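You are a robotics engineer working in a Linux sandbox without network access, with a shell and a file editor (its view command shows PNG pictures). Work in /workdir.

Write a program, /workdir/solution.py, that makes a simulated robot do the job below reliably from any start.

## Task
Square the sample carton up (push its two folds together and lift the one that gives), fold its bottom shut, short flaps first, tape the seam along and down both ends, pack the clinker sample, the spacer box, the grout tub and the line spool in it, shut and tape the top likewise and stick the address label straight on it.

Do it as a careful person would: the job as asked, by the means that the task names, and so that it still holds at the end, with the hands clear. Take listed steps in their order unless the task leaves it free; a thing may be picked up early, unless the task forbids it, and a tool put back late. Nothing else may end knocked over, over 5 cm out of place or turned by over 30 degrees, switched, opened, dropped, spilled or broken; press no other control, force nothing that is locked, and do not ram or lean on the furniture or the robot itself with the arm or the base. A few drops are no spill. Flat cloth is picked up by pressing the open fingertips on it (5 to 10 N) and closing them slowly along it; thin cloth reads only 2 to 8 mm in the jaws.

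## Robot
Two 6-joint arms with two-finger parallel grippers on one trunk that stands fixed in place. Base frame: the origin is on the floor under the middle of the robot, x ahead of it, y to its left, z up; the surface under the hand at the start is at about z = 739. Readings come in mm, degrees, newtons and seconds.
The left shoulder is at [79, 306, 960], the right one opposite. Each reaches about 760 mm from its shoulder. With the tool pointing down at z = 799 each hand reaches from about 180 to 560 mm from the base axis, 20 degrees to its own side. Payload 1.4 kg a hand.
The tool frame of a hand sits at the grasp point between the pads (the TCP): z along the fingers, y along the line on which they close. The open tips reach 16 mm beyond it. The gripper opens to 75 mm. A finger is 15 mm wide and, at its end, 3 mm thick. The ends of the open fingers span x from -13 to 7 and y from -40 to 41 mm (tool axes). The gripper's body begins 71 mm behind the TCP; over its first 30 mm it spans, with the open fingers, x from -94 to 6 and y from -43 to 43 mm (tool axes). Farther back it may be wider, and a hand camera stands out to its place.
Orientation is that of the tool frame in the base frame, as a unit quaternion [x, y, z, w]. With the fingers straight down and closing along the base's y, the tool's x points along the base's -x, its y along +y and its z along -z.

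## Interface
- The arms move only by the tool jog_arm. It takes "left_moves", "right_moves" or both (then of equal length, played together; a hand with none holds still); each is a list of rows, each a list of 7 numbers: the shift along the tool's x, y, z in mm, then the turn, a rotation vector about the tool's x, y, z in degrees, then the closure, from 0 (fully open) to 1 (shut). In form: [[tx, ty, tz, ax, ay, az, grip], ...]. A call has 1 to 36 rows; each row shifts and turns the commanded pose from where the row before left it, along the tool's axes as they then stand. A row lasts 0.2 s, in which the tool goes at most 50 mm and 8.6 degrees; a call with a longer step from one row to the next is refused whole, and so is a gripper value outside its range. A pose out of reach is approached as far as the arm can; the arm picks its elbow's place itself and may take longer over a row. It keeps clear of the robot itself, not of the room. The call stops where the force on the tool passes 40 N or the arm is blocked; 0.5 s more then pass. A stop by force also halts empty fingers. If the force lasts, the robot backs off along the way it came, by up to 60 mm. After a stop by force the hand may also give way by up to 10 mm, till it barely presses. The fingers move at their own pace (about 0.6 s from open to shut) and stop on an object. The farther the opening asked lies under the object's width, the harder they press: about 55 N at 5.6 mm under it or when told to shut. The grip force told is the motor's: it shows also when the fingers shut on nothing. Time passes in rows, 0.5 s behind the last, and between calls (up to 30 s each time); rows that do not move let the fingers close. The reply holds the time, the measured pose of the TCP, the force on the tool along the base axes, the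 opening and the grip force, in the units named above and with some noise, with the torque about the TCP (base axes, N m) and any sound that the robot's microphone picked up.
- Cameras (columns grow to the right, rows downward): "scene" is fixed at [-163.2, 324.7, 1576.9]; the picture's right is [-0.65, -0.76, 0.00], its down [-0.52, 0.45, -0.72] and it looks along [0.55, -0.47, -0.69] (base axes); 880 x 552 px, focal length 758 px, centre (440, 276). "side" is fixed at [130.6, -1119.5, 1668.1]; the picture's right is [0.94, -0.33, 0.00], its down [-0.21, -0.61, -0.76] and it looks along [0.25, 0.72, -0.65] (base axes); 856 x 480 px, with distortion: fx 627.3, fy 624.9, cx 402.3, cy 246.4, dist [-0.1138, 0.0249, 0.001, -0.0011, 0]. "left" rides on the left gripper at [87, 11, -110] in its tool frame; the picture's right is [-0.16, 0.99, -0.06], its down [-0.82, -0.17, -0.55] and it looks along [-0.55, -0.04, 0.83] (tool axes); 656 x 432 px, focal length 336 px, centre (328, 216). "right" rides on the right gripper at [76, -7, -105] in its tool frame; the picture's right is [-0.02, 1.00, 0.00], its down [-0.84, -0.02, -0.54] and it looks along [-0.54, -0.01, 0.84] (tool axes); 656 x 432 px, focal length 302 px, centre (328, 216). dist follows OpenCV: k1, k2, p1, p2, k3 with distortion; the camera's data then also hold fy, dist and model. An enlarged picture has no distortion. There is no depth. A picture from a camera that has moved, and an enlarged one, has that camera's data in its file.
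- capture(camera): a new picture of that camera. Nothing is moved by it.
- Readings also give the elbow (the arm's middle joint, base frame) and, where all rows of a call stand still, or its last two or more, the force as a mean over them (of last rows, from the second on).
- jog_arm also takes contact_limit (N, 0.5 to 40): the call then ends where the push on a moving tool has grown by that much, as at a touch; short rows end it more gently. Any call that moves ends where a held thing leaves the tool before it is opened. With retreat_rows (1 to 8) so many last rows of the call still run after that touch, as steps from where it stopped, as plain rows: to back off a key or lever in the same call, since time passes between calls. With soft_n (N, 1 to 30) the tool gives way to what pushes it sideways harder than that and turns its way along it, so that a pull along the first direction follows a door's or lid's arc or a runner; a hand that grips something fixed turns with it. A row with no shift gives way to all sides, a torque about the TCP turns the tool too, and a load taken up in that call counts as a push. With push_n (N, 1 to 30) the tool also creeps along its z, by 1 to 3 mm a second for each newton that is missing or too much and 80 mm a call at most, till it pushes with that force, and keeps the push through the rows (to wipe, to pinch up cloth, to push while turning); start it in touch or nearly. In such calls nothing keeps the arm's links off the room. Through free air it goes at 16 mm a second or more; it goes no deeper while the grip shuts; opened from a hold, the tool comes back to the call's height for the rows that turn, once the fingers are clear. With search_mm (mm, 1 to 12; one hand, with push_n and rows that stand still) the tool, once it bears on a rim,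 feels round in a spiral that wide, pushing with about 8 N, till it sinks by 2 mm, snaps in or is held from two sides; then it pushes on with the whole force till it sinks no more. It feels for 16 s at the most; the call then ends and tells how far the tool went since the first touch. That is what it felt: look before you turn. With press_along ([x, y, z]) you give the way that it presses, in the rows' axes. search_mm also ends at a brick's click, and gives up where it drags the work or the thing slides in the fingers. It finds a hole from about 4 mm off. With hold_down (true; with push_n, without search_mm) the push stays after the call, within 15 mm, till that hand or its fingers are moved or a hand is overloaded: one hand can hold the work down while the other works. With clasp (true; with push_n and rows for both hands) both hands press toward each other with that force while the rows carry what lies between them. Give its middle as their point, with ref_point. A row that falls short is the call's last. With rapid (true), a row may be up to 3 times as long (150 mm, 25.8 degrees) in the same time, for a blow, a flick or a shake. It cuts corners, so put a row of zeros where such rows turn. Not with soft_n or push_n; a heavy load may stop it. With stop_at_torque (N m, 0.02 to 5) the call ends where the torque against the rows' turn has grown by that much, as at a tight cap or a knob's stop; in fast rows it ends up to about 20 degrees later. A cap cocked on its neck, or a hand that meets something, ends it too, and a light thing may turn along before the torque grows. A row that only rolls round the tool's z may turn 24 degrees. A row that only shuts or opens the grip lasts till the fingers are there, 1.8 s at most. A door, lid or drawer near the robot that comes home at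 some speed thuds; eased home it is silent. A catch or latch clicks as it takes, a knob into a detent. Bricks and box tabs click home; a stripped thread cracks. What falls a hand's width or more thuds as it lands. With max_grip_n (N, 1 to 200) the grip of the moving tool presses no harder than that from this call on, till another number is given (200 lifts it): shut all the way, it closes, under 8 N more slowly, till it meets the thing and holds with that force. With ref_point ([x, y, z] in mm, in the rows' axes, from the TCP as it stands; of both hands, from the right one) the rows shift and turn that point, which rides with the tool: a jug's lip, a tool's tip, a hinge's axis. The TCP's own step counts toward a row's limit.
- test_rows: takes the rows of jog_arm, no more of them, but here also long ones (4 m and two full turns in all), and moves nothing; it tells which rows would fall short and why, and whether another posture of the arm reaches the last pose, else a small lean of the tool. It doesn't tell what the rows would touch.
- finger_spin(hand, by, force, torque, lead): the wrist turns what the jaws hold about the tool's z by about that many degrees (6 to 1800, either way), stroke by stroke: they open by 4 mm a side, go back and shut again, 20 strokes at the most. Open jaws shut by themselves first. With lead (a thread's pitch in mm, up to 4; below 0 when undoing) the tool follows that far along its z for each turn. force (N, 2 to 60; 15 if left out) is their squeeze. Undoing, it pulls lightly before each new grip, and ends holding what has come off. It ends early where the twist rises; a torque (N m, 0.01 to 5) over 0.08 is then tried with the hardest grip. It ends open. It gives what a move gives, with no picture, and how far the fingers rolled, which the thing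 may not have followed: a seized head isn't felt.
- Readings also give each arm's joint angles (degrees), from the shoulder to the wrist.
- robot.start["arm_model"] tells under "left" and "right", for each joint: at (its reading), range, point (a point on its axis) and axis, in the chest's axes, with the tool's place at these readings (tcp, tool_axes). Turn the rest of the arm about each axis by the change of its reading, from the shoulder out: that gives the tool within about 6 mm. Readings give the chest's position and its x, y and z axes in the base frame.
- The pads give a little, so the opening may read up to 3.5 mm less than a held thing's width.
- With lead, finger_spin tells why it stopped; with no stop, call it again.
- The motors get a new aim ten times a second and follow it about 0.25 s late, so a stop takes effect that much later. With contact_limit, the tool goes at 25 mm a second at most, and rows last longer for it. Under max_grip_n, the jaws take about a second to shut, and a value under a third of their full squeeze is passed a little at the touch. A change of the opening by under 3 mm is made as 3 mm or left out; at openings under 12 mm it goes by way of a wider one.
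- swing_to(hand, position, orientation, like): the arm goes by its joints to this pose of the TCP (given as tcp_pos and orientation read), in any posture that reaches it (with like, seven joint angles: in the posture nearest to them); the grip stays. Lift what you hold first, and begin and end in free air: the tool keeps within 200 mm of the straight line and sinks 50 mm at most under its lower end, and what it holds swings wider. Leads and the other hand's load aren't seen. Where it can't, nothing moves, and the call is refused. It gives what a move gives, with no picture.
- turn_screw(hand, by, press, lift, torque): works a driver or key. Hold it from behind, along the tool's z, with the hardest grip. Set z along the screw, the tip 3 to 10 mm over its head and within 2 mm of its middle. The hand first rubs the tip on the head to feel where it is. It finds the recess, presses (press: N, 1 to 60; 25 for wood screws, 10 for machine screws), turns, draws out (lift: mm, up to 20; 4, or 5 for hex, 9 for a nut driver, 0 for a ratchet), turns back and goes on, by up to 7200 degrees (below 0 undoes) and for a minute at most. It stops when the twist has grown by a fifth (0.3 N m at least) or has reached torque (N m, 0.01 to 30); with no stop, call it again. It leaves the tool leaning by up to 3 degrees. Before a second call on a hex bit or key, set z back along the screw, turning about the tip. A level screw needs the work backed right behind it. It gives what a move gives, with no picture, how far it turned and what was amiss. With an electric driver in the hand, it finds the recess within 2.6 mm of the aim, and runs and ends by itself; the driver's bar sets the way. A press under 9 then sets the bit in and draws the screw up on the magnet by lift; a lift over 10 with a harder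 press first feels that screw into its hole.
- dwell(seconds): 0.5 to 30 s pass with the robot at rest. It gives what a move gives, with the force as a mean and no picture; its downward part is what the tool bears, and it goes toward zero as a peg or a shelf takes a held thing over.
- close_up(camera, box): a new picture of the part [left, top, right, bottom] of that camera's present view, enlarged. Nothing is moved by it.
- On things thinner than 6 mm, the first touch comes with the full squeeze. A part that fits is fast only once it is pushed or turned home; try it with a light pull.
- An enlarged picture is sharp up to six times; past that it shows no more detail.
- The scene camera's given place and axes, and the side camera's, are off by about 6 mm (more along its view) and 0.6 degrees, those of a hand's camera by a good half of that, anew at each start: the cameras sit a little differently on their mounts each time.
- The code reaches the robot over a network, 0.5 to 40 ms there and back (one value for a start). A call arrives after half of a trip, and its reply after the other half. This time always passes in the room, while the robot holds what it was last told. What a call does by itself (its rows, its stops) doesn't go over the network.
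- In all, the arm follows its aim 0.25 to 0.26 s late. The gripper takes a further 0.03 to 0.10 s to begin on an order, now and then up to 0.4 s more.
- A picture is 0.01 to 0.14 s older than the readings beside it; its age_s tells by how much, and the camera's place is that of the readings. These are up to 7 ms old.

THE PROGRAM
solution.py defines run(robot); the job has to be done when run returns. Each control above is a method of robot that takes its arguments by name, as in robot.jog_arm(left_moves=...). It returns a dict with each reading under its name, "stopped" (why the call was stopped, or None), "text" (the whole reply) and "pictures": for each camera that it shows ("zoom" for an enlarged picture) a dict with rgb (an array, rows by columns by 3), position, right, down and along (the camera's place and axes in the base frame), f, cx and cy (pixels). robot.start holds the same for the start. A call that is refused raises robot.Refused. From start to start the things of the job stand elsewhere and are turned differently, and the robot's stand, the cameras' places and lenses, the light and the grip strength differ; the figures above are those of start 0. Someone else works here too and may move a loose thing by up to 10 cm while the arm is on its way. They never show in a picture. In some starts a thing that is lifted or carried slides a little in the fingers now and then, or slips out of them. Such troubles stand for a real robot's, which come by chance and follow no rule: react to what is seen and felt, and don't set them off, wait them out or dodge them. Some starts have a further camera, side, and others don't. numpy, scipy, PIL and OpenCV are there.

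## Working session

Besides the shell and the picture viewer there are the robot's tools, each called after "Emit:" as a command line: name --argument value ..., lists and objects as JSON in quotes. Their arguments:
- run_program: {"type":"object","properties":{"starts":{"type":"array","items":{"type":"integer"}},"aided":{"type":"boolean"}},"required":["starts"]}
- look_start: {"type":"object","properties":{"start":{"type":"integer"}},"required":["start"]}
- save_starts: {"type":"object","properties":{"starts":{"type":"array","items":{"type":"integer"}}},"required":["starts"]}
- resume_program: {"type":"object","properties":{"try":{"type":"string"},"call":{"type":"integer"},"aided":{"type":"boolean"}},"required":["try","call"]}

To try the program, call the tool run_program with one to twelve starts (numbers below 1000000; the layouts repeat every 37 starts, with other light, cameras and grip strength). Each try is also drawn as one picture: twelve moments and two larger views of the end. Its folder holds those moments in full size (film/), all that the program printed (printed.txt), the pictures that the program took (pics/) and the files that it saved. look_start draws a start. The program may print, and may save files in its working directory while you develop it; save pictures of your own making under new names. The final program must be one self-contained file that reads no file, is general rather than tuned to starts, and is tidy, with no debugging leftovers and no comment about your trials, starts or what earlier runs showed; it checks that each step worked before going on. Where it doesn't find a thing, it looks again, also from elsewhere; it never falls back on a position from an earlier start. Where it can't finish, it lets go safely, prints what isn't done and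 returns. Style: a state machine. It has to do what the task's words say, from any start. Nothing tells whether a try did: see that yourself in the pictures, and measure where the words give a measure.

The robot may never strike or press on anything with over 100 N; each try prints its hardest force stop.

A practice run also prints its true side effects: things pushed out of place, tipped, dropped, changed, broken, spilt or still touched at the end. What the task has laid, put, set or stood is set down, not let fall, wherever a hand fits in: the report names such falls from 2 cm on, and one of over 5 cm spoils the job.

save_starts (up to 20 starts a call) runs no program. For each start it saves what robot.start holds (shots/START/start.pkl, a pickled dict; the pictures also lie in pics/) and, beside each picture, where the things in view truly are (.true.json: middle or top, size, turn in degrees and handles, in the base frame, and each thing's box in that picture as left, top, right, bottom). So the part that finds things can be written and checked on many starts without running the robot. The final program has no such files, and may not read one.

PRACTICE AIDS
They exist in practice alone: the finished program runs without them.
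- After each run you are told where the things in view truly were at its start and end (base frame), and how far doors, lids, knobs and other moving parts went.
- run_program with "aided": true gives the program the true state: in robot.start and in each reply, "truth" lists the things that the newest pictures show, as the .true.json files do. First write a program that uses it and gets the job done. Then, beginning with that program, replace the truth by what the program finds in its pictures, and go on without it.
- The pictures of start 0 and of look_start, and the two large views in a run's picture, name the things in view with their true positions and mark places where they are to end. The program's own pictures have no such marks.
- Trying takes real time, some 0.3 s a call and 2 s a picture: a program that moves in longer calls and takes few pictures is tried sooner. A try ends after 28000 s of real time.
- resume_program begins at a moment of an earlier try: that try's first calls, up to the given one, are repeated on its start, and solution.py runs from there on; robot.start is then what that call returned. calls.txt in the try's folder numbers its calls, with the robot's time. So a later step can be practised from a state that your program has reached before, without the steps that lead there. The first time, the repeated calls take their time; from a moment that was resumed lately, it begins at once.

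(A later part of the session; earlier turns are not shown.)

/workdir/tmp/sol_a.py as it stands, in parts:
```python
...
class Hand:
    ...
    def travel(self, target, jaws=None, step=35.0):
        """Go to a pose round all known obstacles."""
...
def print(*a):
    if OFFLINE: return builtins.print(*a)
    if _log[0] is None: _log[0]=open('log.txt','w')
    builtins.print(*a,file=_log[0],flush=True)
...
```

```bash
cd /workdir && awk '$1>=860 && $1<=923' runs/085_start1/trace.txt | sed 's/<genexpr><//; s/ d(.*|/ |/' | cut -c1-150
```

```text
860 put R(-29 29 5)e(-3 1 -4)f(0 -1 -2)w48.9 | (17 36 96 52 77 -100)(17 36 95 52 77 -100)
862 settle R(-29 28 6)e(-3 0 -3)f(-4 1 -1)w48.9 | (17 36 95 52 77 -100)(17 36 94 53 77 -99)
864 settle R(-27 27 7)e(-1 0 -2)f(1 0 -3)w48.9 | (17 36 95 52 77 -99)(17 36 93 53 77 -99)
866 put R(-30 27 -41)e(-4 -1 -3)f(0 0 -2)w48.9 | (17 41 99 43 77 -99)(17 41 98 44 77 -99)
868 put R(-31 27 -42)e(-5 -1 -4)f(-2 0 1)w48.9 | (17 42 99 43 77 -99)(17 42 98 44 77 -99)
870 grip R(-28 27 -42)e(-2 -1 -3)f(1 0 0)w59.8 | (17 42 99 43 77 -99)(17 42 98 44 77 -99)
872 put R(-20 20 159)e(-3 0 -2)f(-1 0 -2)w59.8 | (16 32 67 86 77 -100)(16 32 65 86 77 -101)
879 travel L(92 626 139)e(3 0 0)f(1 0 0)w59.8 | (-26 1 112 69 89 -1)(-26 0 112 69 89 0)
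881 travel R(179 243 168)e(-3 0 0)f(-1 0 -1)w75.0 | (37 50 44 54 90 87)(37 52 40 56 90 87)
883 travel R(177 256 25)e(-4 1 -2)f(-4 -1 -1)w75.0 | (39 63 47 51 91 115)(39 64 45 52 91 115)
885 settle R(175 256 17)e(-6 1 -10)f(-1 0 0)w75.0 | (39 64 46 52 90 114)(39 65 44 53 91 115)
887 settle R(178 256 22)e(-3 0 -5)f(-1 0 -1)w75.0 | (39 64 45 53 90 114)(39 65 43 54 91 115)
892 travel L(92 626 139)e(3 0 0)f(1 0 0)w59.8 | (-26 1 112 69 89 -1)(-26 0 112 69 89 0)
894 travel R(181 289 23)e(-4 1 -4)f(-6 -3 0)w75.0 | (41 71 32 58 88 110)(41 72 28 60 88 109)
896 settle R(180 288 19)e(-5 1 -8)f(-6 -1 0)w75.0 | (41 71 33 58 89 110)(41 73 27 61 89 109)
898 settle R(176 287 12)e(-9 0 -15)f(0 1 0)w75.0 | (41 72 32 59 89 109)(41 74 27 62 89 109)
903 take R(177 287 -16)e(-8 0 -18)f(0 0 0)w65.9 | (41 72 38 53 89 109)(41 74 35 54 89 110)
905 settle R(176 286 -16)e(-8 -1 -18)f(3 1 0)w65.9 | (41 72 37 53 89 110)(41 74 34 55 89 110)
907 settle R(177 286 -12)e(-8 -1 -15)f(-1 0 0)w65.9 | (41 72 37 54 89 110)(40 73 33 56 89 110)
909 take R(178 286 -43)e(-7 -1 0)f(-1 -1 8)w65.9 | (41 73 42 47 89 110)(41 76 39 47 89 110)
911 settle R(179 286 -43)e(-6 -1 0)f(-4 -1 5)w65.9 | (41 73 42 47 88 110)(40 77 38 47 89 110)
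913 settle R(178 287 -43)e(-7 0 0)f(-2 -1 8)w65.9 | (41 74 40 48 88 110)(41 78 38 47 89 110)
915 grip R(186 289 -43)e(0 1 0)f(-2 0 5)w54.0 | (41 74 40 46 88 110)(41 78 38 47 89 110)
917 take R(188 285 4)e(3 -2 -24)f(4 1 0)w29.0 | (40 70 38 51 89 110)(41 72 27 60 89 110)
921 back_off R(191 286 6)e(3 1 2)f(5 1 0)w10.9 | (40 70 38 51 89 110)(41 70 38 51 89 110)
923 back_off R(167 283 79)e(1 1 0)f(2 0 -1)w0.0 | (41 59 44 57 89 110)(41 58 43 58 89 110)
```

```bash
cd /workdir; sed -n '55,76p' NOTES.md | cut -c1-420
```

```text
(no output)
```

```bash
cd /workdir && for s in 1 2 4; do echo "start $s"; grep -E "<(travel|inspect|look) R" runs/085_start$s/trace.txt | sed -E 's/<genexpr><[a-z]* R\([^)]*\)e(\([^)]*\)).*/\1/' | awk 'NR%2==0' | tr -d '\n' | sed 's/ (/(/g; s/)/) /g'; echo; done; grep -n "^8[5-9][0-9]" runs/085_start1/calls.txt | head -3 | cut -c1-300; head -c 600 runs/085_start1/calls.txt
```

```text
start 1
4(2 0 1) 62(0 1 0) 69(0 0 -1) 79(-1 0 -1) 89(0 -1 1) 99(1 1 1) 109(0 -1 2) 142(4 -2 -1) 223(1 0 -1) 237(0 1 0) 258(0 0 1) 262(-1 1 -1) 287(1 1 5) 333(1 1 1) 343(0 2 -1) 374(0 2 1) 457(1 2 2) 465(0 3 2) 557(0 1 6) 577(-1 1 -1) 581(0 3 0) 616(-1 2 1) 630(-2 3 2) 653(0 2 0) 663(-3 4 1) 690(-1 2 -5) 744(-3 1 -4) 773(-1 0 -1) 827(-2 1 -1) 881(-3 0 0) 894(-4 1 -4) 934(0 1 -1) 951(0 -1 0) 963(-1 0 0) 973(1 -2 1) 1010(0 1 0) 1020(0 1 0) 1029(-2 2 -2) 1066(1 2 0) 1076(1 1 2) 1089(-1 0 0) 1122(0 1 1) 1132(-2 1 0) 1167(0 1 0) 
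start 2
58(0 0 0) 65(0 -1 0) 72(0 -1 1) 82(0 0 -1) 92(1 0 -2) 102(1 0 0) 126(-1 0 2) 145(1 0 -1) 169(0 -1 -1) 193(0 0 -1) 217(1 1 -3) 241(1 1 -3) 265(1 1 -3) 289(1 2 -4) 313(1 2 -4) 337(0 3 -4) 361(2 2 -4) 385(1 3 -5) 409(2 3 -5) 433(2 3 -7) 504(0 3 -4) 518(-1 3 -6) 543(6 2 1) 553(6 3 0) 582(6 3 0) 619(5 2 0) 637(5 2 0) 716(8 2 1) 741(6 3 0) 822(9 -1 6) 842(6 1 1) 858(7 -1 0) 881(1 -1 -6) 895(-1 0 -7) 920(7 1 0) 930(6 0 1) 984(8 1 2) 1011(6 2 0) 1065(6 3 1) 1129(6 3 3) 1133(5 3 1) 1143(7 3 4) 1154(5 2 0) 1168(5 2 1) 1173(3 2 3) 1209(3 2 2) 
start 4
4(1 -1 2) 62(1 -1 -1) 69(0 -1 0) 79(1 1 -2) 89(-1 0 0) 99(-1 0 1) 109(0 -1 1) 139(3 0 -1) 175(-1 -1 0) 238(1 0 -1) 252(-1 -2 -1) 273(1 -1 1) 283(0 -1 1) 310(0 0 2) 345(2 -2 1) 359(0 0 -2) 428(0 -3 0) 455(4 0 1) 522(5 -1 3) 542(2 1 -1) 556(2 -2 0) 579(-1 -1 -3) 593(-2 -2 -2) 618(3 -2 0) 672(2 1 -1) 699(3 0 -1) 768(3 0 -2) 795(3 1 -3) 845(3 2 -4) 918(2 2 -2) 945(2 0 -1) 1003(3 -1 -1) 1013(3 -2 -2) 1044(4 -1 -2) 1131(4 -2 -2) 1139(4 1 -2) 1166(4 0 -1) 1251(4 0 -2) 1255(4 1 -2) 1329(4 -1 -2) 1339(4 -1 -2) 1366(7 -2 0) 
850:850 947.9 s jog_arm
851:851 948.8 s test_rows
852:852 953.3 s jog_arm
1 0.1 s test_rows
2 7.8 s jog_arm
3 7.9 s test_rows
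4 9.4 s jog_arm
5 10.1 s swing_to
6 10.1 s test_rows
7 13.6 s jog_arm
8 14.3 s swing_to
9 14.3 s test_rows
10 15.1 s jog_arm
11 15.1 s capture
12 15.1 s test_rows
13 17.9 s jog_arm
14 17.9 s test_rows
15 18.6 s jog_arm
16 18.6 s capture
17 19.2 s test_rows
18 25.9 s jog_arm
19 25.9 s test_rows
20 26.6 s jog_arm
21 26.6 s capture
22 26.6 s test_rows
23 30.4 s jog_arm
24 30.4 s test_rows
25 31.1 s jog_arm
26 31.1 s capture
27 31.1 s test_rows
28 35.3 s jog_arm
29 35.3 s test_rows
30 36.0 s jog_arm
31 36.0 s capture
32 36.0 s test_rows
33 41.8 s
```

```bash
cd /workdir
grep -n -B3 -A1 "pack>bring" runs/085_start5/log.txt | grep -E "find|Trouble" | cut -c1-120; grep -E "<(take|grip) R" runs/085_start5/trace.txt | awk '$1>700 && $1<1000' | sed 's/<genexpr><//; s/ d(.*|/ |/' | cut -c1-110 | grep -A1 grip | head -24; echo; grep -n -B3 -A1 "pack>bring" runs/085_start3/log.txt | grep -E "find|Trouble|trouble" | cut -c1-120;  sed -n 3,30p runs/085_start2/log.txt | cut -c1-120
```

```text
63-  766 find line spool (467 160 0) q0.60 err (1 0 0)
64-  793 find line spool (345 -9 0) q0.65 err (1 0 0)
65-  806 find line spool (345 -10 0) q0.65 err (1 0 0)
72-  864 find line spool (351 -8 0) q0.58 err (-1 1 0)
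73-  873 find line spool (353 -9 0) q0.65 err (1 0 0)
80-  931 find line spool (357 -2 0) q0.61 err (-1 0 0)
81-  938 find line spool (357 -2 0) q0.59 err (-1 0 0)
88-  983 find line spool (371 12 0) q0.64 err (-2 1 0)
89-  992 find line spool (372 12 0) q0.58 err (-1 1 0)
723 grip R(149 454 -26)e(-2 0 -4)f(0 0 0)w51.8 | (68 61 74 0 119 22)(68 61 74 0 119 22)
725 take R(148 453 41)e(-2 0 -6)f(-1 0 -2)w51.8 | (68 53 71 11 119 22)(68 52 70 10 119 22)
747 grip R(-18 -87 -20)e(-6 2 -6)f(0 0 0)w62.9 | (16 40 109 14 141 62)(15 40 108 14 141 61)
807 take R(10 234 7)e(-2 -1 -1)f(0 1 0)w71.8 | (63 38 106 30 123 -72)(63 38 105 31 123 -73)
--
819 grip R(12 234 -37)e(0 -1 -1)f(0 0 1)w57.8 | (63 45 106 23 123 -72)(63 45 106 23 123 -73)
821 take R(12 233 4)e(0 -2 -30)f(2 2 -1)w36.7 | (63 39 105 30 123 -72)(63 34 103 35 123 -73)
840 grip R(19 233 -15)e(6 -2 14)f(0 0 5)w10.8 | (63 43 105 25 126 -72)(63 44 106 24 122 -72)
874 take R(20 234 9)e(0 -1 0)f(0 1 1)w72.1 | (61 30 122 6 119 -91)(61 31 122 6 119 -92)
--
880 grip R(21 235 -35)e(1 0 1)f(0 0 1)w59.1 | (61 39 123 -3 119 -92)(61 39 122 -3 119 -91)
882 take R(21 237 -2)e(1 2 -36)f(-1 -1 -1)w44.6 | (61 33 122 3 119 -92)(61 26 121 11 119 -92)
903 grip R(29 237 -13)e(8 2 14)f(0 0 5)w10.8 | (61 36 123 -4 121 -91)(61 38 123 -2 119 -91)
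939 take R(26 237 9)e(-1 -2 0)f(-1 0 1)w71.8 | (61 32 120 6 119 -92)(61 32 120 7 119 -91)
--
951 grip R(35 231 -18)e(7 -7 17)f(-1 1 12)w0.0 | (61 39 121 -4 124 -91)(61 42 122 0 117 -89)
953 grip R(54 239 2)e(24 1 36)f(1 1 11)w71.0 | (61 38 120 -9 125 -92)(61 42 122 0 117 -89)
955 take R(20 234 28)e(-7 -5 -5)f(-1 -1 -1)w71.8 | (61 28 120 13 118 -90)(61 27 119 14 117 -89)

64-  686 find grout tub (438 204 0) q0.44 err (1 0 0)
66-  704 trouble d(3 -1 -2)(0 0 1) W91 F -0 ? ? 1 
121 CLEAR
121 DRAW
  140 drawn (2 5 -4)(1 -2 0) d(0 0 2)(-13 0 0) W2 F 0 -0 ? 0 L(4 156 -8)f(6 1 3)w0.0 R(6 -77 2)f(6 0 -4)w0.0 
  149 find sample carton (466 -219 23) q0.54 err (-1 0 0)
  goal (465 -220 20)
149 CLEAR
149 DRAW
  164 drawn (-4 2 -5)(6 1 0) d(0 0 -1)(0 0 0) W2 F 0 -0 ? 0 L(3 156 -2)f(7 0 0)w0.0 R(6 -76 -5)f(7 0 -3)w0.0 
  173 find sample carton (466 -220 23) q0.52 err (-1 0 0)
  goal (465 -220 20)
173 CLEAR
173 DRAW
  188 drawn (-3 1 -4)(5 0 0)  L(4 155 -1)f(8 2 1)w0.0 R(6 -77 -4)f(7 0 -3)w0.0 
  197 find sample carton (466 -220 22) q0.54 err (-1 0 0)
  goal (465 -220 20)
197 CLEAR
197 DRAW
  212 drawn (-4 2 -5)(7 0 1) d(0 0 -2)(0 0 0) W2 F 0 -0 ? 0 L(3 156 -1)f(7 2 1)w0.0 R(7 -77 -5)f(7 -1 -3)w0.0 
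  221 find sample carton (467 -220 22) q0.54 err (-1 0 0)
  goal (465 -220 20)
221 CLEAR
221 DRAW
  236 drawn (-4 3 -5)(7 2 1)  L(3 156 0)f(8 1 0)w0.0 R(7 -76 -6)f(7 -1 -3)w0.0 
  245 find sample carton (466 -221 23) q0.53 err (-2 -1 0)
  goal (465 -220 20)
245 CLEAR
245 DRAW
  260 drawn (-5 2 -5)(7 1 1)  L(3 156 1)f(8 1 1)w0.0 R(6 -76 -6)f(6 -1 -3)w0.0 
```

```bash
cd /workdir && sed -n '60,200p' runs/085_start0/log.txt | cut -c1-125 | grep -v "^  [0-9]* \(find\|stick\|edge\|end\|cut\|iron\|back\|front\|both\|out\|shut\)" | head -48; awk '$1>=205 && $1<=229 || $1>=392 && $1<=404' runs/085_start0/trace.txt | sed 's/<genexpr><//; s/ d(.*|/ |/' | cut -c1-150
```

```text
  605 over d(-23 58 -5)(1 0 0) W135 F ? -0 0 0 R(62 -57 3)f(7 -1 1)w0.0 
  617 track (451 -254 16) W88 (0 0 0 0) q0.54 | true d(0 1 -2)(0 0 0) W88 F 0 -0 0 0
617 STAND
  632 light d(0 1 -5)(0 0 0) W88 F 0 -0 0 -5 R(79 40 97)f(0 0 0)w16.9 
  654 track (469 -222 33) W87 (0 0 1 4) q0.49 | true d(0 0 2)(0 0 0) W87 F 0 -0 0 5
654 READY_GUN
654 FOLD_SHORT
  679 pressed d(32 29 -1)(0 2 4) W67 F 0 -11 -1 3 R(-28 -103 90)f(-5 1 18)w33.8 
  691 track (455 -175 32) W79 (1 1 -1 2) q0.47 | true d(-1 1 1)(0 0 0) W79 F 0 1 -1 3
691 FOLD_SHORT
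  at fold_short>jog
  709 trouble d(-7 -42 1)(0 0 -7) W83 F 0 43 -1 -3 R(-15 -70 87)f(-1 0 1)w14.0 
Trouble in trying to shut and tape the bottom: stopped in row 3 (right hand): the held thing left the tool; the commanded pos
709 RECOVER
  726 track (444 -229 26) W83 (1 3 -1 -3) q0.43 | true d(-1 0 1)(0 0 0) W83 F 0 22 -1 -3
  tape ------------- ------------- (False, True)
726 REALIGN
  754 track (475 -232 34) W83 (0 21 -1 -3) q0.49 | true d(0 1 1)(0 0 0) W84 F 0 22 -1 -3
754 READY_GUN
754 FOLD_SHORT
  777 pressed d(-5 10 1)(0 0 1) W88 F 0 124 -1 -3 R(-27 -39 15)f(0 0 3)w33.5 
  789 track (470 -231 36) W87 (-1 70 -1 -4) q0.50 | true d(0 1 1)(0 0 0) W88 F 0 69 -1 -3
789 FOLD_SHORT
  812 pressed d(0 -1 1)(0 0 -4) W87 F 128 69 -2 -3 R(-28 47 15)f(1 0 4)w34.0 
  824 track (468 -228 32) W88 (73 69 -1 -4) q0.50 | true d(0 1 1)(0 0 0) W88 F 72 69 -2 -3
824 FOLD_SHORT
824 FOLD_LONG
886 HOLD_SHUT
  890 track (464 -228 31) W89 (90 90 90 90) q0.44 | true d(0 0 1)(0 0 0) W88 F 90 90 90 72
  913 track (464 -229 31) W89 (90 90 90 91) q0.47 | true d(0 1 1)(0 0 -1) W88 F 90 90 90 90
913 TAPE
  950 track (464 -229 31) W89 (90 90 90 90) q0.42 | true d(0 1 1)(0 0 0) W88 F 90 90 90 90
  slip tape gun (-2 0 6 0 0 0) q0.50 true centre (-35 -11 34)(-128 -27 34)
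  1036 track (465 -228 31) W89 (90 90 90 90) q0.44 | true d(1 0 1)(0 0 0) W88 F 90 90 90 90
  tape 9999999999411 9999999999300 (True, True)
1036 TIP_OVER
  1053 clasp d(2 -3 2)(0 0 0) W88 F 90 90 90 90 L(-81 82 48)f(1 8 -1)w75.1 R(-84 -75 41)f(0 -6 -1)w75.1 
  1058 roll d(9 18 -46)(-2 90 2) W88 F 90 90 90 90 L(-85 81 33)f(0 4 1)w75.1 R(-89 -74 22)f(-2 -5 1)w75.1 
  1061 leave d(8 17 -46)(-2 90 2) W88 F 90 90 90 90 L(-126 109 33)f(1 0 0)w75.1 R(-109 -100 -16)f(1 -1 1)w75.1 
  1071 track (459 -206 33) W89 (3 0 1 1) q0.42 | true d(0 -3 -1)(0 0 0) W88 F 1 0 7 0
1071 STAND
  1086 light d(0 -3 -3)(1 0 0) W88 F 1 0 7 -8 R(84 -5 93)f(1 0 0)w8.6 
  1106 track (477 -230 32) W89 (-2 1 6 2) q0.48 | true d(0 5 -2)(0 0 -1) W88 F 1 0 7 1
1106 PACK
  put grout tub m10 (-13 -74 -28) yaw 67
  1156 track (478 -229 32) W89 (-2 1 6 2) q0.44 | true d(-1 3 -2)(0 0 0) W88 F 1 0 7 1
1156 PACK
  put line spool m6 (41 73 -28) yaw 8
206 square R(2 -202 -7)e(-3 0 2)f(0 1 0)w0.0 | (-32 72 41 63 62 -45)(-32 71 41 63 62 -45)
208 settle R(6 -203 -10)e(1 -1 -1)f(-2 -5 -4)w0.0 | (-32 71 42 63 62 -45)(-31 71 42 63 62 -45)
210 square L(-7 198 2)e(0 0 2)f(5 2 0)w0.0 R(7 -190 -9)e(3 -3 0)f(1 -3 -1)w0.0 | (55 46 105 -11 78 -100)(55 48 106 -8 78 -99) (-31 66 52 57 62 -44)(-3
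212 square L(-2 183 7)e(5 -14 6)f(1 0 0)w0.0 R(9 -140 -2)e(2 44 7)f(2 -1 0)w0.0 | (56 47 104 -13 76 -100)(56 47 104 -14 76 -100) (-29 66 53 64 58 -42)
214 square L(25 150 15)e(30 -45 14)f(-1 0 0)w0.0 R(15 -96 5)e(5 86 12)f(0 2 1)w0.0 | (57 47 103 -20 74 -101)(57 47 103 -20 74 -101) (-27 67 54 71 54 -
216 square L(53 124 20)e(57 -70 19)f(-1 -2 -1)w0.0 R(23 -61 13)e(10 119 20)f(0 2 1)w0.0 | (57 47 102 -26 72 -102)(57 46 102 -25 72 -102) (-26 68 55 77
218 square L(76 106 27)e(78 -87 26)f(-2 -1 0)w0.0 R(35 -34 19)e(18 145 26)f(0 -2 -1)w0.0 | (58 47 101 -30 71 -103)(58 46 101 -30 71 -103) (-25 68 56 8
220 square L(65 114 26)e(68 -80 25)f(-2 -1 -1)w0.0 R(36 -49 15)e(10 130 22)f(-2 -4 -4)w0.0 | (58 47 101 -27 72 -102)(57 46 101 -26 72 -102) (-25 66 55
222 square L(38 137 20)e(43 -59 19)f(1 -1 0)w0.0 R(37 -75 12)e(-2 102 19)f(0 -2 -2)w0.0 | (57 47 102 -22 73 -102)(57 47 102 -22 73 -102) (-26 65 54 77
224 square L(22 154 15)e(27 -42 14)f(0 3 1)w0.0 R(52 -96 7)e(-7 76 15)f(0 -4 -3)w0.0 | (56 47 103 -19 74 -101)(57 47 103 -19 74 -101) (-27 62 55 74 56
226 square L(14 162 14)e(20 -34 13)f(0 0 0)w0.0 R(70 -97 6)e(-13 62 14)f(0 -1 -1)w0.0 | (56 47 104 -18 75 -101)(56 47 104 -17 75 -101) (-26 58 57 73 5
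228 square L(4 173 12)e(10 -24 11)f(0 1 0)w0.0 R(93 -91 7)e(-16 49 15)f(1 -1 -2)w0.0 | (56 47 104 -16 75 -101)(56 47 104 -15 76 -101) (-25 52 62 72 59
392 settle R(5 -202 -8)e(0 0 0)f(1 -1 1)w0.0 | (-37 66 54 48 52 -46)(-37 66 54 48 53 -45)
394 square L(-7 198 1)e(0 0 1)f(5 1 0)w0.0 R(6 -188 -10)e(1 -1 -1)f(-1 -2 -1)w0.0 | (47 56 85 2 73 72)(46 57 86 3 74 72) (-36 63 62 43 53 -44)(-36 62 
396 square L(-6 196 2)e(1 -2 2)f(6 7 0)w0.0 R(8 -181 -8)e(1 6 0)f(0 -8 1)w0.0 | (47 55 86 0 73 73)(47 56 85 -5 73 74) (-35 62 62 45 52 -44)(-34 63 64 
398 square L(-5 195 -1)e(2 -3 -1)f(7 14 -1)w0.0 R(10 -177 -7)e(0 9 1)f(0 -17 0)w0.0 | (46 55 85 1 73 72)(48 56 83 -12 73 75) (-35 62 62 45 52 -44)(-31
400 square L(-4 195 -5)e(3 -3 -5)f(6 23 0)w0.0 R(10 -172 -6)e(-1 13 2)f(1 -19 2)w0.0 | (46 55 85 0 73 72)(49 55 82 -19 72 76) (-35 62 63 46 52 -43)(-3
402 square L(-5 200 -3)e(3 2 -3)f(0 1 1)w0.0 R(8 -191 -13)e(-7 -5 -5)f(-1 -2 0)w0.0 | (46 55 85 3 73 72)(50 55 81 -24 72 77) (-35 62 63 41 55 -45)(-28
```

```bash
cd /workdir && cat src/j_squaring.py src/h_poses.py
```

```text
# ---------------------------------------------------------------- squaring the carton up

OPENING = ((0, 2), (6, 2.8), (12, 3.7), (17, 4.5), (21, 6), (18, 9), (14, 14), (11, 22), (10, 32), (9, 44))  # newtons, degrees
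PUSHES = ((1.5, 1), (4, 1.2), (0, 1.3), (6, 1.4))  # how much higher and harder each attempt pushes
RISING = ((8, 57), (8, 70), (10, 82), (14, 92))


def foremost(way, axes):
    """From the middle of the shut fingers' end to its corner or edge that faces the other hand."""
    return np.clip(100 * way * axes[0], (-10, -3, 0), (10, 3, 0))


@functools.lru_cache(maxsize=None)
def pokes(way):
    """Tool axes in which nothing but that corner or edge meets a fold, the plainest first."""
    flanks = np.array([(x, y, -12) for x in (-23, 10) for y in (-5, 5)])
    options = [pointing(way * swing, way * lean, roll) @ rot(tilt * Y)
               for swing in (0, 25) for tilt in (0, -12, 12, -24, 24, -36, -48)
               for lean in ((35, 48, 22, 62) if way > 0 else (16,)) for roll in (-90, 90)]
    return [axes for axes in options if (way * (flanks - foremost(way, axes)) @ axes[0]).max() < -0.4]


def fingertip(hand, frame, point, axes, force=(0, 0, 0)):
    """That corner or edge on a point, or as low over it as the bench allows; all is given in a frame."""
    spot = foremost(hand.way, axes)
    lowest = axes[2] @ spot + np.abs(axes[2]) @ (10, 3, 0) - 0.7
    return touching(hand, apply(frame, np.maximum(point, (-math.inf, -math.inf, lowest))), frame[:3, :3] @ axes,
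                    frame[:3, :3] @ force, TIP + spot)


def fold_stop(hand, folds, axes, harder=1, start=2):
    """The left hand's legs in squaring: its tips stand against the left fold, at x = -110 of a frame."""
    def at(force=0, corner=2, x=0, up=0):
        push, on_bench = force * cos(0.88 * max(corner, start)), not up and axes[2] @ foremost(1, axes) > 1
        return fingertip(hand, folds, (x - 110, 0, up + 3), axes, (push, 0, -(3 + push / 5) * on_bench))

    return {"reach": [at(up=80), at(up=12), fingertip(hand, folds, (-110, 0, 0), axes, -3 * Z)],
            "aim": [at()],
            "open": [at(harder * force, corner) for force, corner in OPENING],
            "undo": [at(8, 22), at(8), at(), at(x=-8, up=8), at(x=-20, up=80)],
            "rise": [at(*stage) for stage in RISING],
            "leave": [at(x=-8, up=8), at(x=-20, up=80)]}


def fold_push(hand, folds, axes, harder=1, start=2):
    """The right hand's legs in squaring: its tips press into the crease of the right fold and lead it up and over."""
    def at(force=0, corner=start, out=0, up=0):
        corner = max(corner, start * (out <= 0))
        slope = min(0.88 * corner, 84)
        point = (110 + (160 + out) * cos(corner), 0, up + 3 + (160 + out) * sin(corner))
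        return fingertip(hand, folds, point, axes, -force * vec(cos(slope), 0, sin(slope)))

    return {"reach": [at(0, 2, 14, 70), at(0, 2, 14, 8), fingertip(hand, folds, (284, 0, 0), axes, -3 * Z)],
            "aim": [at(0, corner, 14, -0.5) for corner in np.linspace(2, start, 1 + int(start // 8))],
            "open": [at(harder * force, corner, -2) for force, corner in OPENING],
            "undo": [at(8, 22), at(8), at(), at(out=14, up=8), at(out=14, up=70)],
            "rise": [at(*stage) for stage in RISING],
            "over": [at(12, 100), at(8, 110), at(5, 122), at(4, 136)],
            "leave": [at(2, 122), at(1, 108), at(0, 94), at(0, 90, 0, 40)]}


def dragging(hand, start, goal, spot, pitch):
    """A hand's legs in drawing the flat carton over the bench with the fingertips pressed on a spot of it."""
    def at(share, up=0, force=(0, 0, 0)):
        point = apply(blend(placed(*start), placed(*goal), share), (*spot, 10 + up))
        return touching(hand, point, pointing(hand.bearing(point), pitch), force, TIP + 10 * X)

    way = (at(1).tool - at(0).tool)[:3, 3]
    pull = 3 * way / max(norm(way), 25) - 7 * Z
    return {"reach": [at(0, 60), at(0), at(0, 0, -7 * Z)], "draw": [at(share, 0, pull) for share in (0, 0.5, 1)],
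            "leave": [at(1, 0, -4 * Z), at(1), at(1, 60)]}


class Squaring:
    """A plan for opening the flat carton at a place: each hand's axes, the room that they have and the space that all takes."""

    def __init__(self, rig, place, loose):
        self.rig, self.loose = rig, loose
        self.place, self.folds = place, placed(*place[:2], place[2] - 90) @ pose(-5 * X)
        self.ways, self.axes = {rig.left: fold_stop, rig.right: fold_push}, {}
        fixed = rig.obstacles("backdrop", CARTON, GUN, *LOADS)
        self.space = np.vstack([outline(self.carton(corner).blocks(), 30) for corner in (2, 135)])
        self.margin = block_clearance(self.space, rig.obstacles("bench", "backdrop", CARTON, GUN, *LOADS))
        for hand in rig.hands:
            if self.margin > 0:
                options = sorted(pokes(hand.way), key=lambda axes: -min(10, self.room_at_fold(hand, axes, fixed + loose)))
                self.axes[hand], margin = best_of(options, functools.partial(self.room, hand, fixed), 7)
                self.margin = min(self.margin, margin)
                self.space = np.vstack([self.space, hand.sweep(whole(self.legs(hand)), 0)])

    def allows_drawing(self, start):
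        """Whether the carton can be drawn here and may end a little off; the space grows to cover that."""
        nearby = [Squaring(self.rig, self.place + vec(*miss), self.loose) for miss in ((8, 8, -2), (8, -8, 2))]
        way = [outline(flat_carton(*place), 30) for place in np.linspace(start, self.place, 5)[1:]]
        self.space = np.vstack([self.space, *way, *(plan.space for plan in nearby)])
        room = min(block_clearance(np.vstack(way), self.rig.things[FEEDER]), *(plan.margin for plan in nearby))
        return room > 2 and bool(self.drawing(start, GUN, *LOADS))

    def drawing(self, start, *but):
        """Each hand's legs in drawing the carton here; one hand alone can shift it but not turn it."""
        blocks, (left, right) = self.rig.obstacles("backdrop", CARTON, *but), self.rig.hands
        teams = [{left: (80, 30), right: (-150, -210)}, {right: (-80, -110, -50)}]
        for team in teams[:1 + (abs(self.place[2] - start[2]) < 4)]:
            best = {hand: best_of((dragging(hand, start, self.place, (x, y), pitch)
                                   for pitch in (15, 30) for x in (0, -45, -105) for y in ys),
                                  lambda legs: hand.margin(whole(legs), blocks, 0), 8) for hand, ys in team.items()}
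            if all(margin > 2 for _, margin in best.values()):
                return {hand: legs for hand, (legs, _) in best.items()}
        return {}

    def carton(self, corner):
        return Carton(*self.folds[:2, 3], self.place[2], True, False, corner)

    def legs(self, hand, offset=(0, 0, 0), harder=1, start=2):
        return self.ways[hand](hand, self.folds @ pose(offset), self.axes[hand], harder, start)

    def room_at_fold(self, hand, axes, blocks):
        return hand.margin([fingertip(hand, self.folds, (87 - 203 * hand.way, 0, 6), axes)], blocks, 0)

    def room(self, hand, blocks, axes):
        margin = self.room_at_fold(hand, axes, blocks)
        if margin < 0:
            return margin
        legs = self.ways[hand](hand, self.folds, axes)
        body = hand.sweep(legs["rise"][-1:], 0)
        return min(hand.margin(whole(legs), blocks, 0), block_clearance(body[body[:, 3] > 8], self.carton(90).blocks()) + 7)


# ---------------------------------------------------------------- ways of the hands

TIP = vec(-3, 0, 16)
TOP, END = 54.5, 114.0
LABEL = (-37.0, 0.0)
HELD_LABEL = pose((LABEL[0], 9, TOP + 74), rot(40 * X))


def touching(hand, point, axes, force=(0, 0, 0), spot=TIP):
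    """The aim that puts a spot of the hand on a point and exerts a force there."""
    tool = pose(point - axes[:3, :3] @ spot, axes)
    return hand.pushing(tool, point, np.asarray(force, float)) if any(force) else as_aim(tool)


def on(hand, frame, point, axes, down=0.0, spot=TIP):
    """The same with the point and the axes given in a frame, pressing downward."""
    return touching(hand, apply(frame, point), frame[:3, :3] @ axes, -down * Z, spot)


def on_flap(box, across, y, aside, roll, droop=0, out=0):
    """The tool's pose on the back flap while that is in line with its wall."""
    return box @ pose(80 * across + vec(2, y, 110 + out), rot(droop * Y) @ pointing(-90, aside, roll))


def raising(lying, upright, y, aside, roll, droop, lean):
    """The way of a hand that takes a lying carton by its upper flap, rolls it upright and leaves it.

    The fingers start drooping against the flap and end leaning outward; the flap bends to suit.
    """
    foot = vec(-84, 0, -upright.frame[2, 3])
    path = [on_flap(lying.frame, lying.across, y, aside, roll, droop, 50 - droop / 2)]
    for angle in range(0, 91, 10):
        frame = blend(lying.frame @ about(foot, 90 * Y), upright.frame, min(1, angle / 60)) @ about(foot, (angle - 90) * Y)
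        tool = on_flap(frame, lying.across, y, aside, roll, max(0, droop - angle) + min(0, 90 - angle - lean))
        path.append(shifted(tool, 6 * (0 < angle < 90) * Z))
    return path + [on_flap(upright.frame, upright.across, y, aside, roll, -lean - 8, 52)]


def clasping(hand, box, point, lean, force=0, back=0, pull=0):
    """The aim at which the open hand sits astride a front corner, its outer finger pressing on a point of the end wall."""
    axes = rot(-lean * Y) @ pointing(-90 * hand.way, 27, -90 * hand.way)
    return touching(hand, apply(box, point + back * rot(-lean * Y)[:, 2]), box[:3, :3] @ axes,
                    force * (0.1 * Z - hand.way * box[:3, 1]) + pull, TIP + 37.5 * hand.way * np.sign(axes[1, 1]) * Y)


def sliding(hand, start, goal, lean, drag):
    """A hand's legs in sliding the clasped carton from one frame to another."""
    def at(box, force=0, out=0, back=0, pull=0):
        return clasping(hand, box, vec(-66, hand.way * (END + out), 25), lean, force, back, pull)

    way = (at(goal).tool - at(start).tool)[:3, 3]
    return {"reach": [at(start, 0, 25, 30), at(start, 0, 12)],
            "slide": [at(start), *(at(blend(start, goal, share), 6, pull=drag * way / max(norm(way), 8)) for share in (0, 0.5, 1))],
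            "leave": [at(goal), at(goal, 0, 15), at(goal, 0, 25, 45)]}


def tipping(hand, box, height, first, last):
    """A hand's legs in rolling the clasped carton over its far edge, leaning first by one angle and at last by another."""
    def at(angle, force=0, out=0, back=0):
        slide = np.interp(angle, (0, 40, 70, 90), (0, 117 + 0.8 * height, 117 + 0.8 * height, 210))
        point = apply(about((84, 0, -130.5), angle * Y), (-66, hand.way * (END + out), height)) + (-slide, 0.6 * min(angle, 40), 0)
        return clasping(hand, box, point, max(first - angle, last), force, back)

    return {"reach": [at(0, 0, 25, 30), at(0, 0, 12)], "clasp": [at(0), at(0, 6)],
            "roll": [at(angle, 6) for angle in range(10, 91, 10)], "leave": [at(90), at(90, 0, 15), at(90, 0, 25, 45)]}


UNPINCHING = ((67, 46, 14), (74, 28, 22), (82, 10, 30), (90, 0, 34))  # the flap's angle, the hand's tilt, the jaws' width


def short_fold(hand, box, way, start, pitch):
    """The legs of folding a short flap (way: 1 left, -1 right): pinched at first, then pressed by the outer finger."""
    def at(angle, tilt, width=34, down=0, reach=60):
        point = apply(pose((0, 112 * way, 46.5), rot(angle * way * X)), (-25, 2 * way * (width > 0), reach))
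        return on(hand, box, point, rot(tilt * way * X) @ pointing(0, pitch), down, TIP + way * width / 2 * Y)

    return {"reach": [at(start, start, 0, reach=110), at(start, start, 0)],
            "fold": [at(angle, angle, 0, 3) for angle in np.linspace(start, 60, 5)[1:]],
            "open": [at(*stage, 5) for stage in UNPINCHING],
            "press": [at(100, 0, down=6), at(113, 0, down=6)],
            "leave": [at(90, 0), at(66, 0), at(30, 0, reach=115)]}


def long_fold(hand, box, way, start, pitch):
    """The legs of folding a long flap (way: 1 back, -1 front), pinched at its left corner.

    The hand leaves still pressing down, so that the lower finger's rough side stays off the flap.
    """
    def at(angle, down=0, out=0, width=4):
        axes = pointing(-90, pitch)
        return on(hand, box @ pose((80 * way, 0, 50.5), rot(-angle * way * Y)), vec(way * width / 2, 76, 53) - out * axes[:, 2], axes, down)

    angles = np.linspace(start, 76, 8)
    return {"reach": [at(start, 0, 62), at(start)], "begin": [at(angle, 4) for angle in angles[:4]],
            "fold": [at(angle, 5) for angle in angles[4:]], "open": [at(76, 5, 0, 24)],
            "leave": [at(77, 4, 18, 24), at(77, 0, 40, 24), at(72, 0, 56, 24)]}


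def ironing(hand, box, lean):
    """The legs of keeping both short flaps down with the fingers' slanted backs."""
    def at(y, height, down=0):
        axes = rot(-max(lean, lean - 11 + 0.16 * height - 0.17 * y) * Y) @ pointing(90, 33, 180)
        return on(hand, box, (-8, y, 50.5 + height), axes, down, vec(-53, 0, -22))

    return {"reach": [at(-50, 115), at(0, 25), at(0, -5, 5)], "leave": [at(0, 20), at(-50, 60), at(-90, 110)]}


def keeping(hand, box, lean):
    """The legs of keeping the long flaps down at their right ends: first the back one, then both with a finger on each."""
    def at(x, height, down=0):
        axes = rot(-(lean + 0.3 * max(0, height - 20)) * Y) @ pointing(90, 15, 180)
        return on(hand, box, (x, -76, TOP + height), axes, down, TIP - 10 * X)

    x = max(24, 15 + lean)
    return {"reach": [at(x, 45), at(x, 20 - x / 4), at(x, 20 - x / 4, 5)], "back": [at(x, 0, 12)], "lift": [at(x, 6), at(x, 42)],
            "spread": [at(0, 42)], "both": [at(0, 20), at(0, 18, 6)], "shut": [at(0, 4, 18)]}


def forking(hand, box, pitch):
    """The legs of holding both long flaps shut from the left."""
    def at(y, height, down=0):
        return on(hand, box, (0, y, TOP + height), pointing(-90, pitch + (y - 60) / 4), down, TIP + 10 * X)

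    return {"reach": [at(130, 45), at(60, 25)], "press": [at(60, 0, down) for down in (3, 11, 19)],
            "leave": [at(60, 0), at(66, 15), at(130, 45)]}


def pressing(hand, box, spot, axes, force):
    """The legs of pressing the shut fingers on a spot of the carton's top."""
    def at(height, down=0):
        return on(hand, box, (*spot, TOP + height), axes, down, TIP - np.clip(100 * axes[2], (-10, -3, 0), (10, 3, 0)))

    return {"reach": [at(30), at(8)], "press": [at(0, down) for down in np.linspace(0, force, 4)], "leave": [at(0), at(30)]}


def taping(hand, box, grip, drag=0.4):
    """The legs of rolling the gun up the right wall, along the seam and down the left wall, and of tipping its blade in."""
    def at(y, z, facing, lean, force=0, off=0, pull=drag):
        normal, ahead = vec(0, sin(facing), cos(facing)), vec(0, cos(facing), -sin(facing))
        gun = box @ pose(vec(0, y, z) + (12 + off) * normal, rot(-lean * X) @ axes_zx(-X, -Z)) @ pose(-ROLLER)
        return hand.pushing(gun @ shifted(grip, -29 * Z), apply(gun, ROLLER), box[:3, :3] @ (pull * (force > 0) * ahead - force * normal))

    return {"reach": [at(-END, 45, -90, -28, off=50), at(-END, 0, -90, -30, off=12)],
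            "stick": [at(-END, 0, -90, -30), at(-END, 0, -90, -30, 5.5, pull=0)],
            "begin": [at(-END, 30, -90, -30, 5), *(at(-END, TOP, facing, 6 + 0.4 * facing, 2) for facing in (-90, -60, -30, 0)),
                      at(-100, TOP, 0, 6, 6), at(-20, TOP, 0, 0, 6)],
            "along": [at(60, TOP, 0, 40, 6), at(100, TOP, 0, 59, 5)],
            "edge": [at(END + 11, TOP, 0, 59, 1.5)],
            "end": [at(END, 45, 90, 59, 1), at(END, 40, 90, 59, 5), at(END, 2, 90, 57, 5)],
            "cut": [at(END, z, 90, lean, 3.5, max(0, 42 - lean) / 2)
                    for z, lean in ((-6, 48), (-12, 41), (-16, 37), (-8, 35), (-2, 32), (4, 29), (12, 27))],
            "leave": [at(END, -2, 90, 40, off=24), at(END, 110, 90, 30, off=24), at(-60, TOP, 0, 0, off=50)]}


def peeling(hand, place, pitch, twist):
    """The legs of taking the label by its free end and peeling it off the feeder; twist turns the tool against the label."""
    def at(x, z):
        return on(hand, placed(*place, 75), (x, 0, z), pointing(0, pitch) @ twist)

    return {"reach": [at(-88, 22), at(-70, 8), at(-44, 0)], "peel": [at(-42, 15), at(-35, 40), at(-20, 70), at(-10, 100), at(-10, 140)]}


def laying(hand, box, pitch, twist):
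    """The legs of laying the label beside the seam, far end first, and of drawing the fingers out from under it."""
    def at(y, height):
        return on(hand, box, (LABEL[0], y, TOP + height), pointing(-90, pitch) @ twist)

    return {"reach": [at(44, 100)], "lay": [at(44 - height ** 2 / 220, height) for height in (55, 40, 25, 12, 5)],
            "open": [at(44, 9)], "leave": [at(100, 9), at(150, 45)]}
```

```bash
cd /workdir && cat > tools/sq.py <<'E'
import re,sys,glob
for f in sorted(g for p in sys.argv[1:] for g in glob.glob(f'/workdir/runs/{p}*/trace.txt')):
    L=open(f).read().split('\n'); cur=None
    for i,l in enumerate(L):
        two=re.search(r'<square L\((\S+) (\S+) \S+\)e\((\S+).*?f\((\S+) (\S+) .*R\((\S+) (\S+) \S+\)e\((\S+).*?f\((\S+) (\S+) ',l)
        if two:
            v=list(map(int,two.groups()))
            if cur is None:
                R=[int(m.group(1)) for m in (re.search(r'<square R\((\S+)',x) for x in L[max(0,i-22):i]) if m]
                Lt=[int(m.group(1)) for m in (re.search(r'<square L\((\S+)',x) for x in L[max(0,i-22):i]) if m]
                cur=[]; touch=min(R); lt=min(Lt); y0=v[1]-v[6]; j=re.findall(r'\| \((.*?)\).* \((.*?)\)\(',l)
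            cur.append('%d:%d/%d/%d'%(-v[9],v[0]-lt,v[5]-touch,y0-v[1]+v[6]))
        elif cur: print(f.split('/')[3][1:].replace('start',''),' '.join(cur[:7])); cur=None
E
python3 tools/sq.py 07 08 | uniq -f1 | cut -c1-130
```

```text
83_13 1:0/8/0 7:1/9/8 12:2/11/14 19:2/14/16 20:2/17/20 16:2/22/17 13:1/36/17
83_14 3:1/8/0 3:2/9/9 8:3/12/14 17:4/15/17 20:4/17/21 18:4/21/18 14:3/30/16
83_23 3:0/9/0 7:0/10/6 13:1/13/10 19:2/15/14 21:3/18/17 17:2/24/15 10:1/36/14
84_13 2:0/9/0 6:0/10/8 9:1/12/12 17:1/15/15 20:2/18/19 16:1/25/16 12:1/37/16
84_14 -1:0/8/0 7:1/10/12 10:2/12/17 14:3/15/20 22:3/16/23 16:3/19/20 15:3/33/20
84_23 1:0/8/0 6:1/10/7 11:2/11/10 16:3/13/15 19:3/18/17 17:2/24/15 13:2/34/14
85_0 3:0/12/0 1:5/14/65 -2:32/20/142 -2:60/28/203 2:83/40/248 4:72/41/225 2:45/42/176
85_0 1:1/14/0 0:10/13/78 0:38/20/166 2:68/31/236 1:93/44/282 -1:81/39/258 3:54/39/205
85_0 2:0/9/0 8:1/11/9 17:2/13/14 19:3/13/19 2:2/11/-5
85_0 0:0/13/0 -1:6/15/86 -2:40/22/187 -3:75/36/265 -1:104/56/315 4:87/46/284 3:60/42/231
85_0 -1:0/7/0 5:1/10/6 13:2/10/9 17:3/10/13 21:3/15/15 18:3/18/14 13:2/29/13
85_1 1:0/7/0 8:0/11/9 12:2/9/15 16:3/11/18 23:3/14/22 17:3/15/18 16:3/24/17
85_2 1:0/8/0 9:2/11/8 14:3/11/12 19:4/13/16 23:4/18/18 18:4/20/17 11:3/31/16
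85_3 2:1/8/0 6:3/9/9 9:4/12/14 16:4/14/18 19:6/18/21 16:5/22/19 13:4/35/17
85_4 1:1/8/0 7:2/11/9 12:3/13/12 16:4/15/16 20:5/19/19 16:5/25/18 13:3/37/17
85_5 0:1/9/0 5:2/11/7 12:3/14/10 16:4/17/14 19:5/21/17 17:6/27/16 15:4/38/15
```

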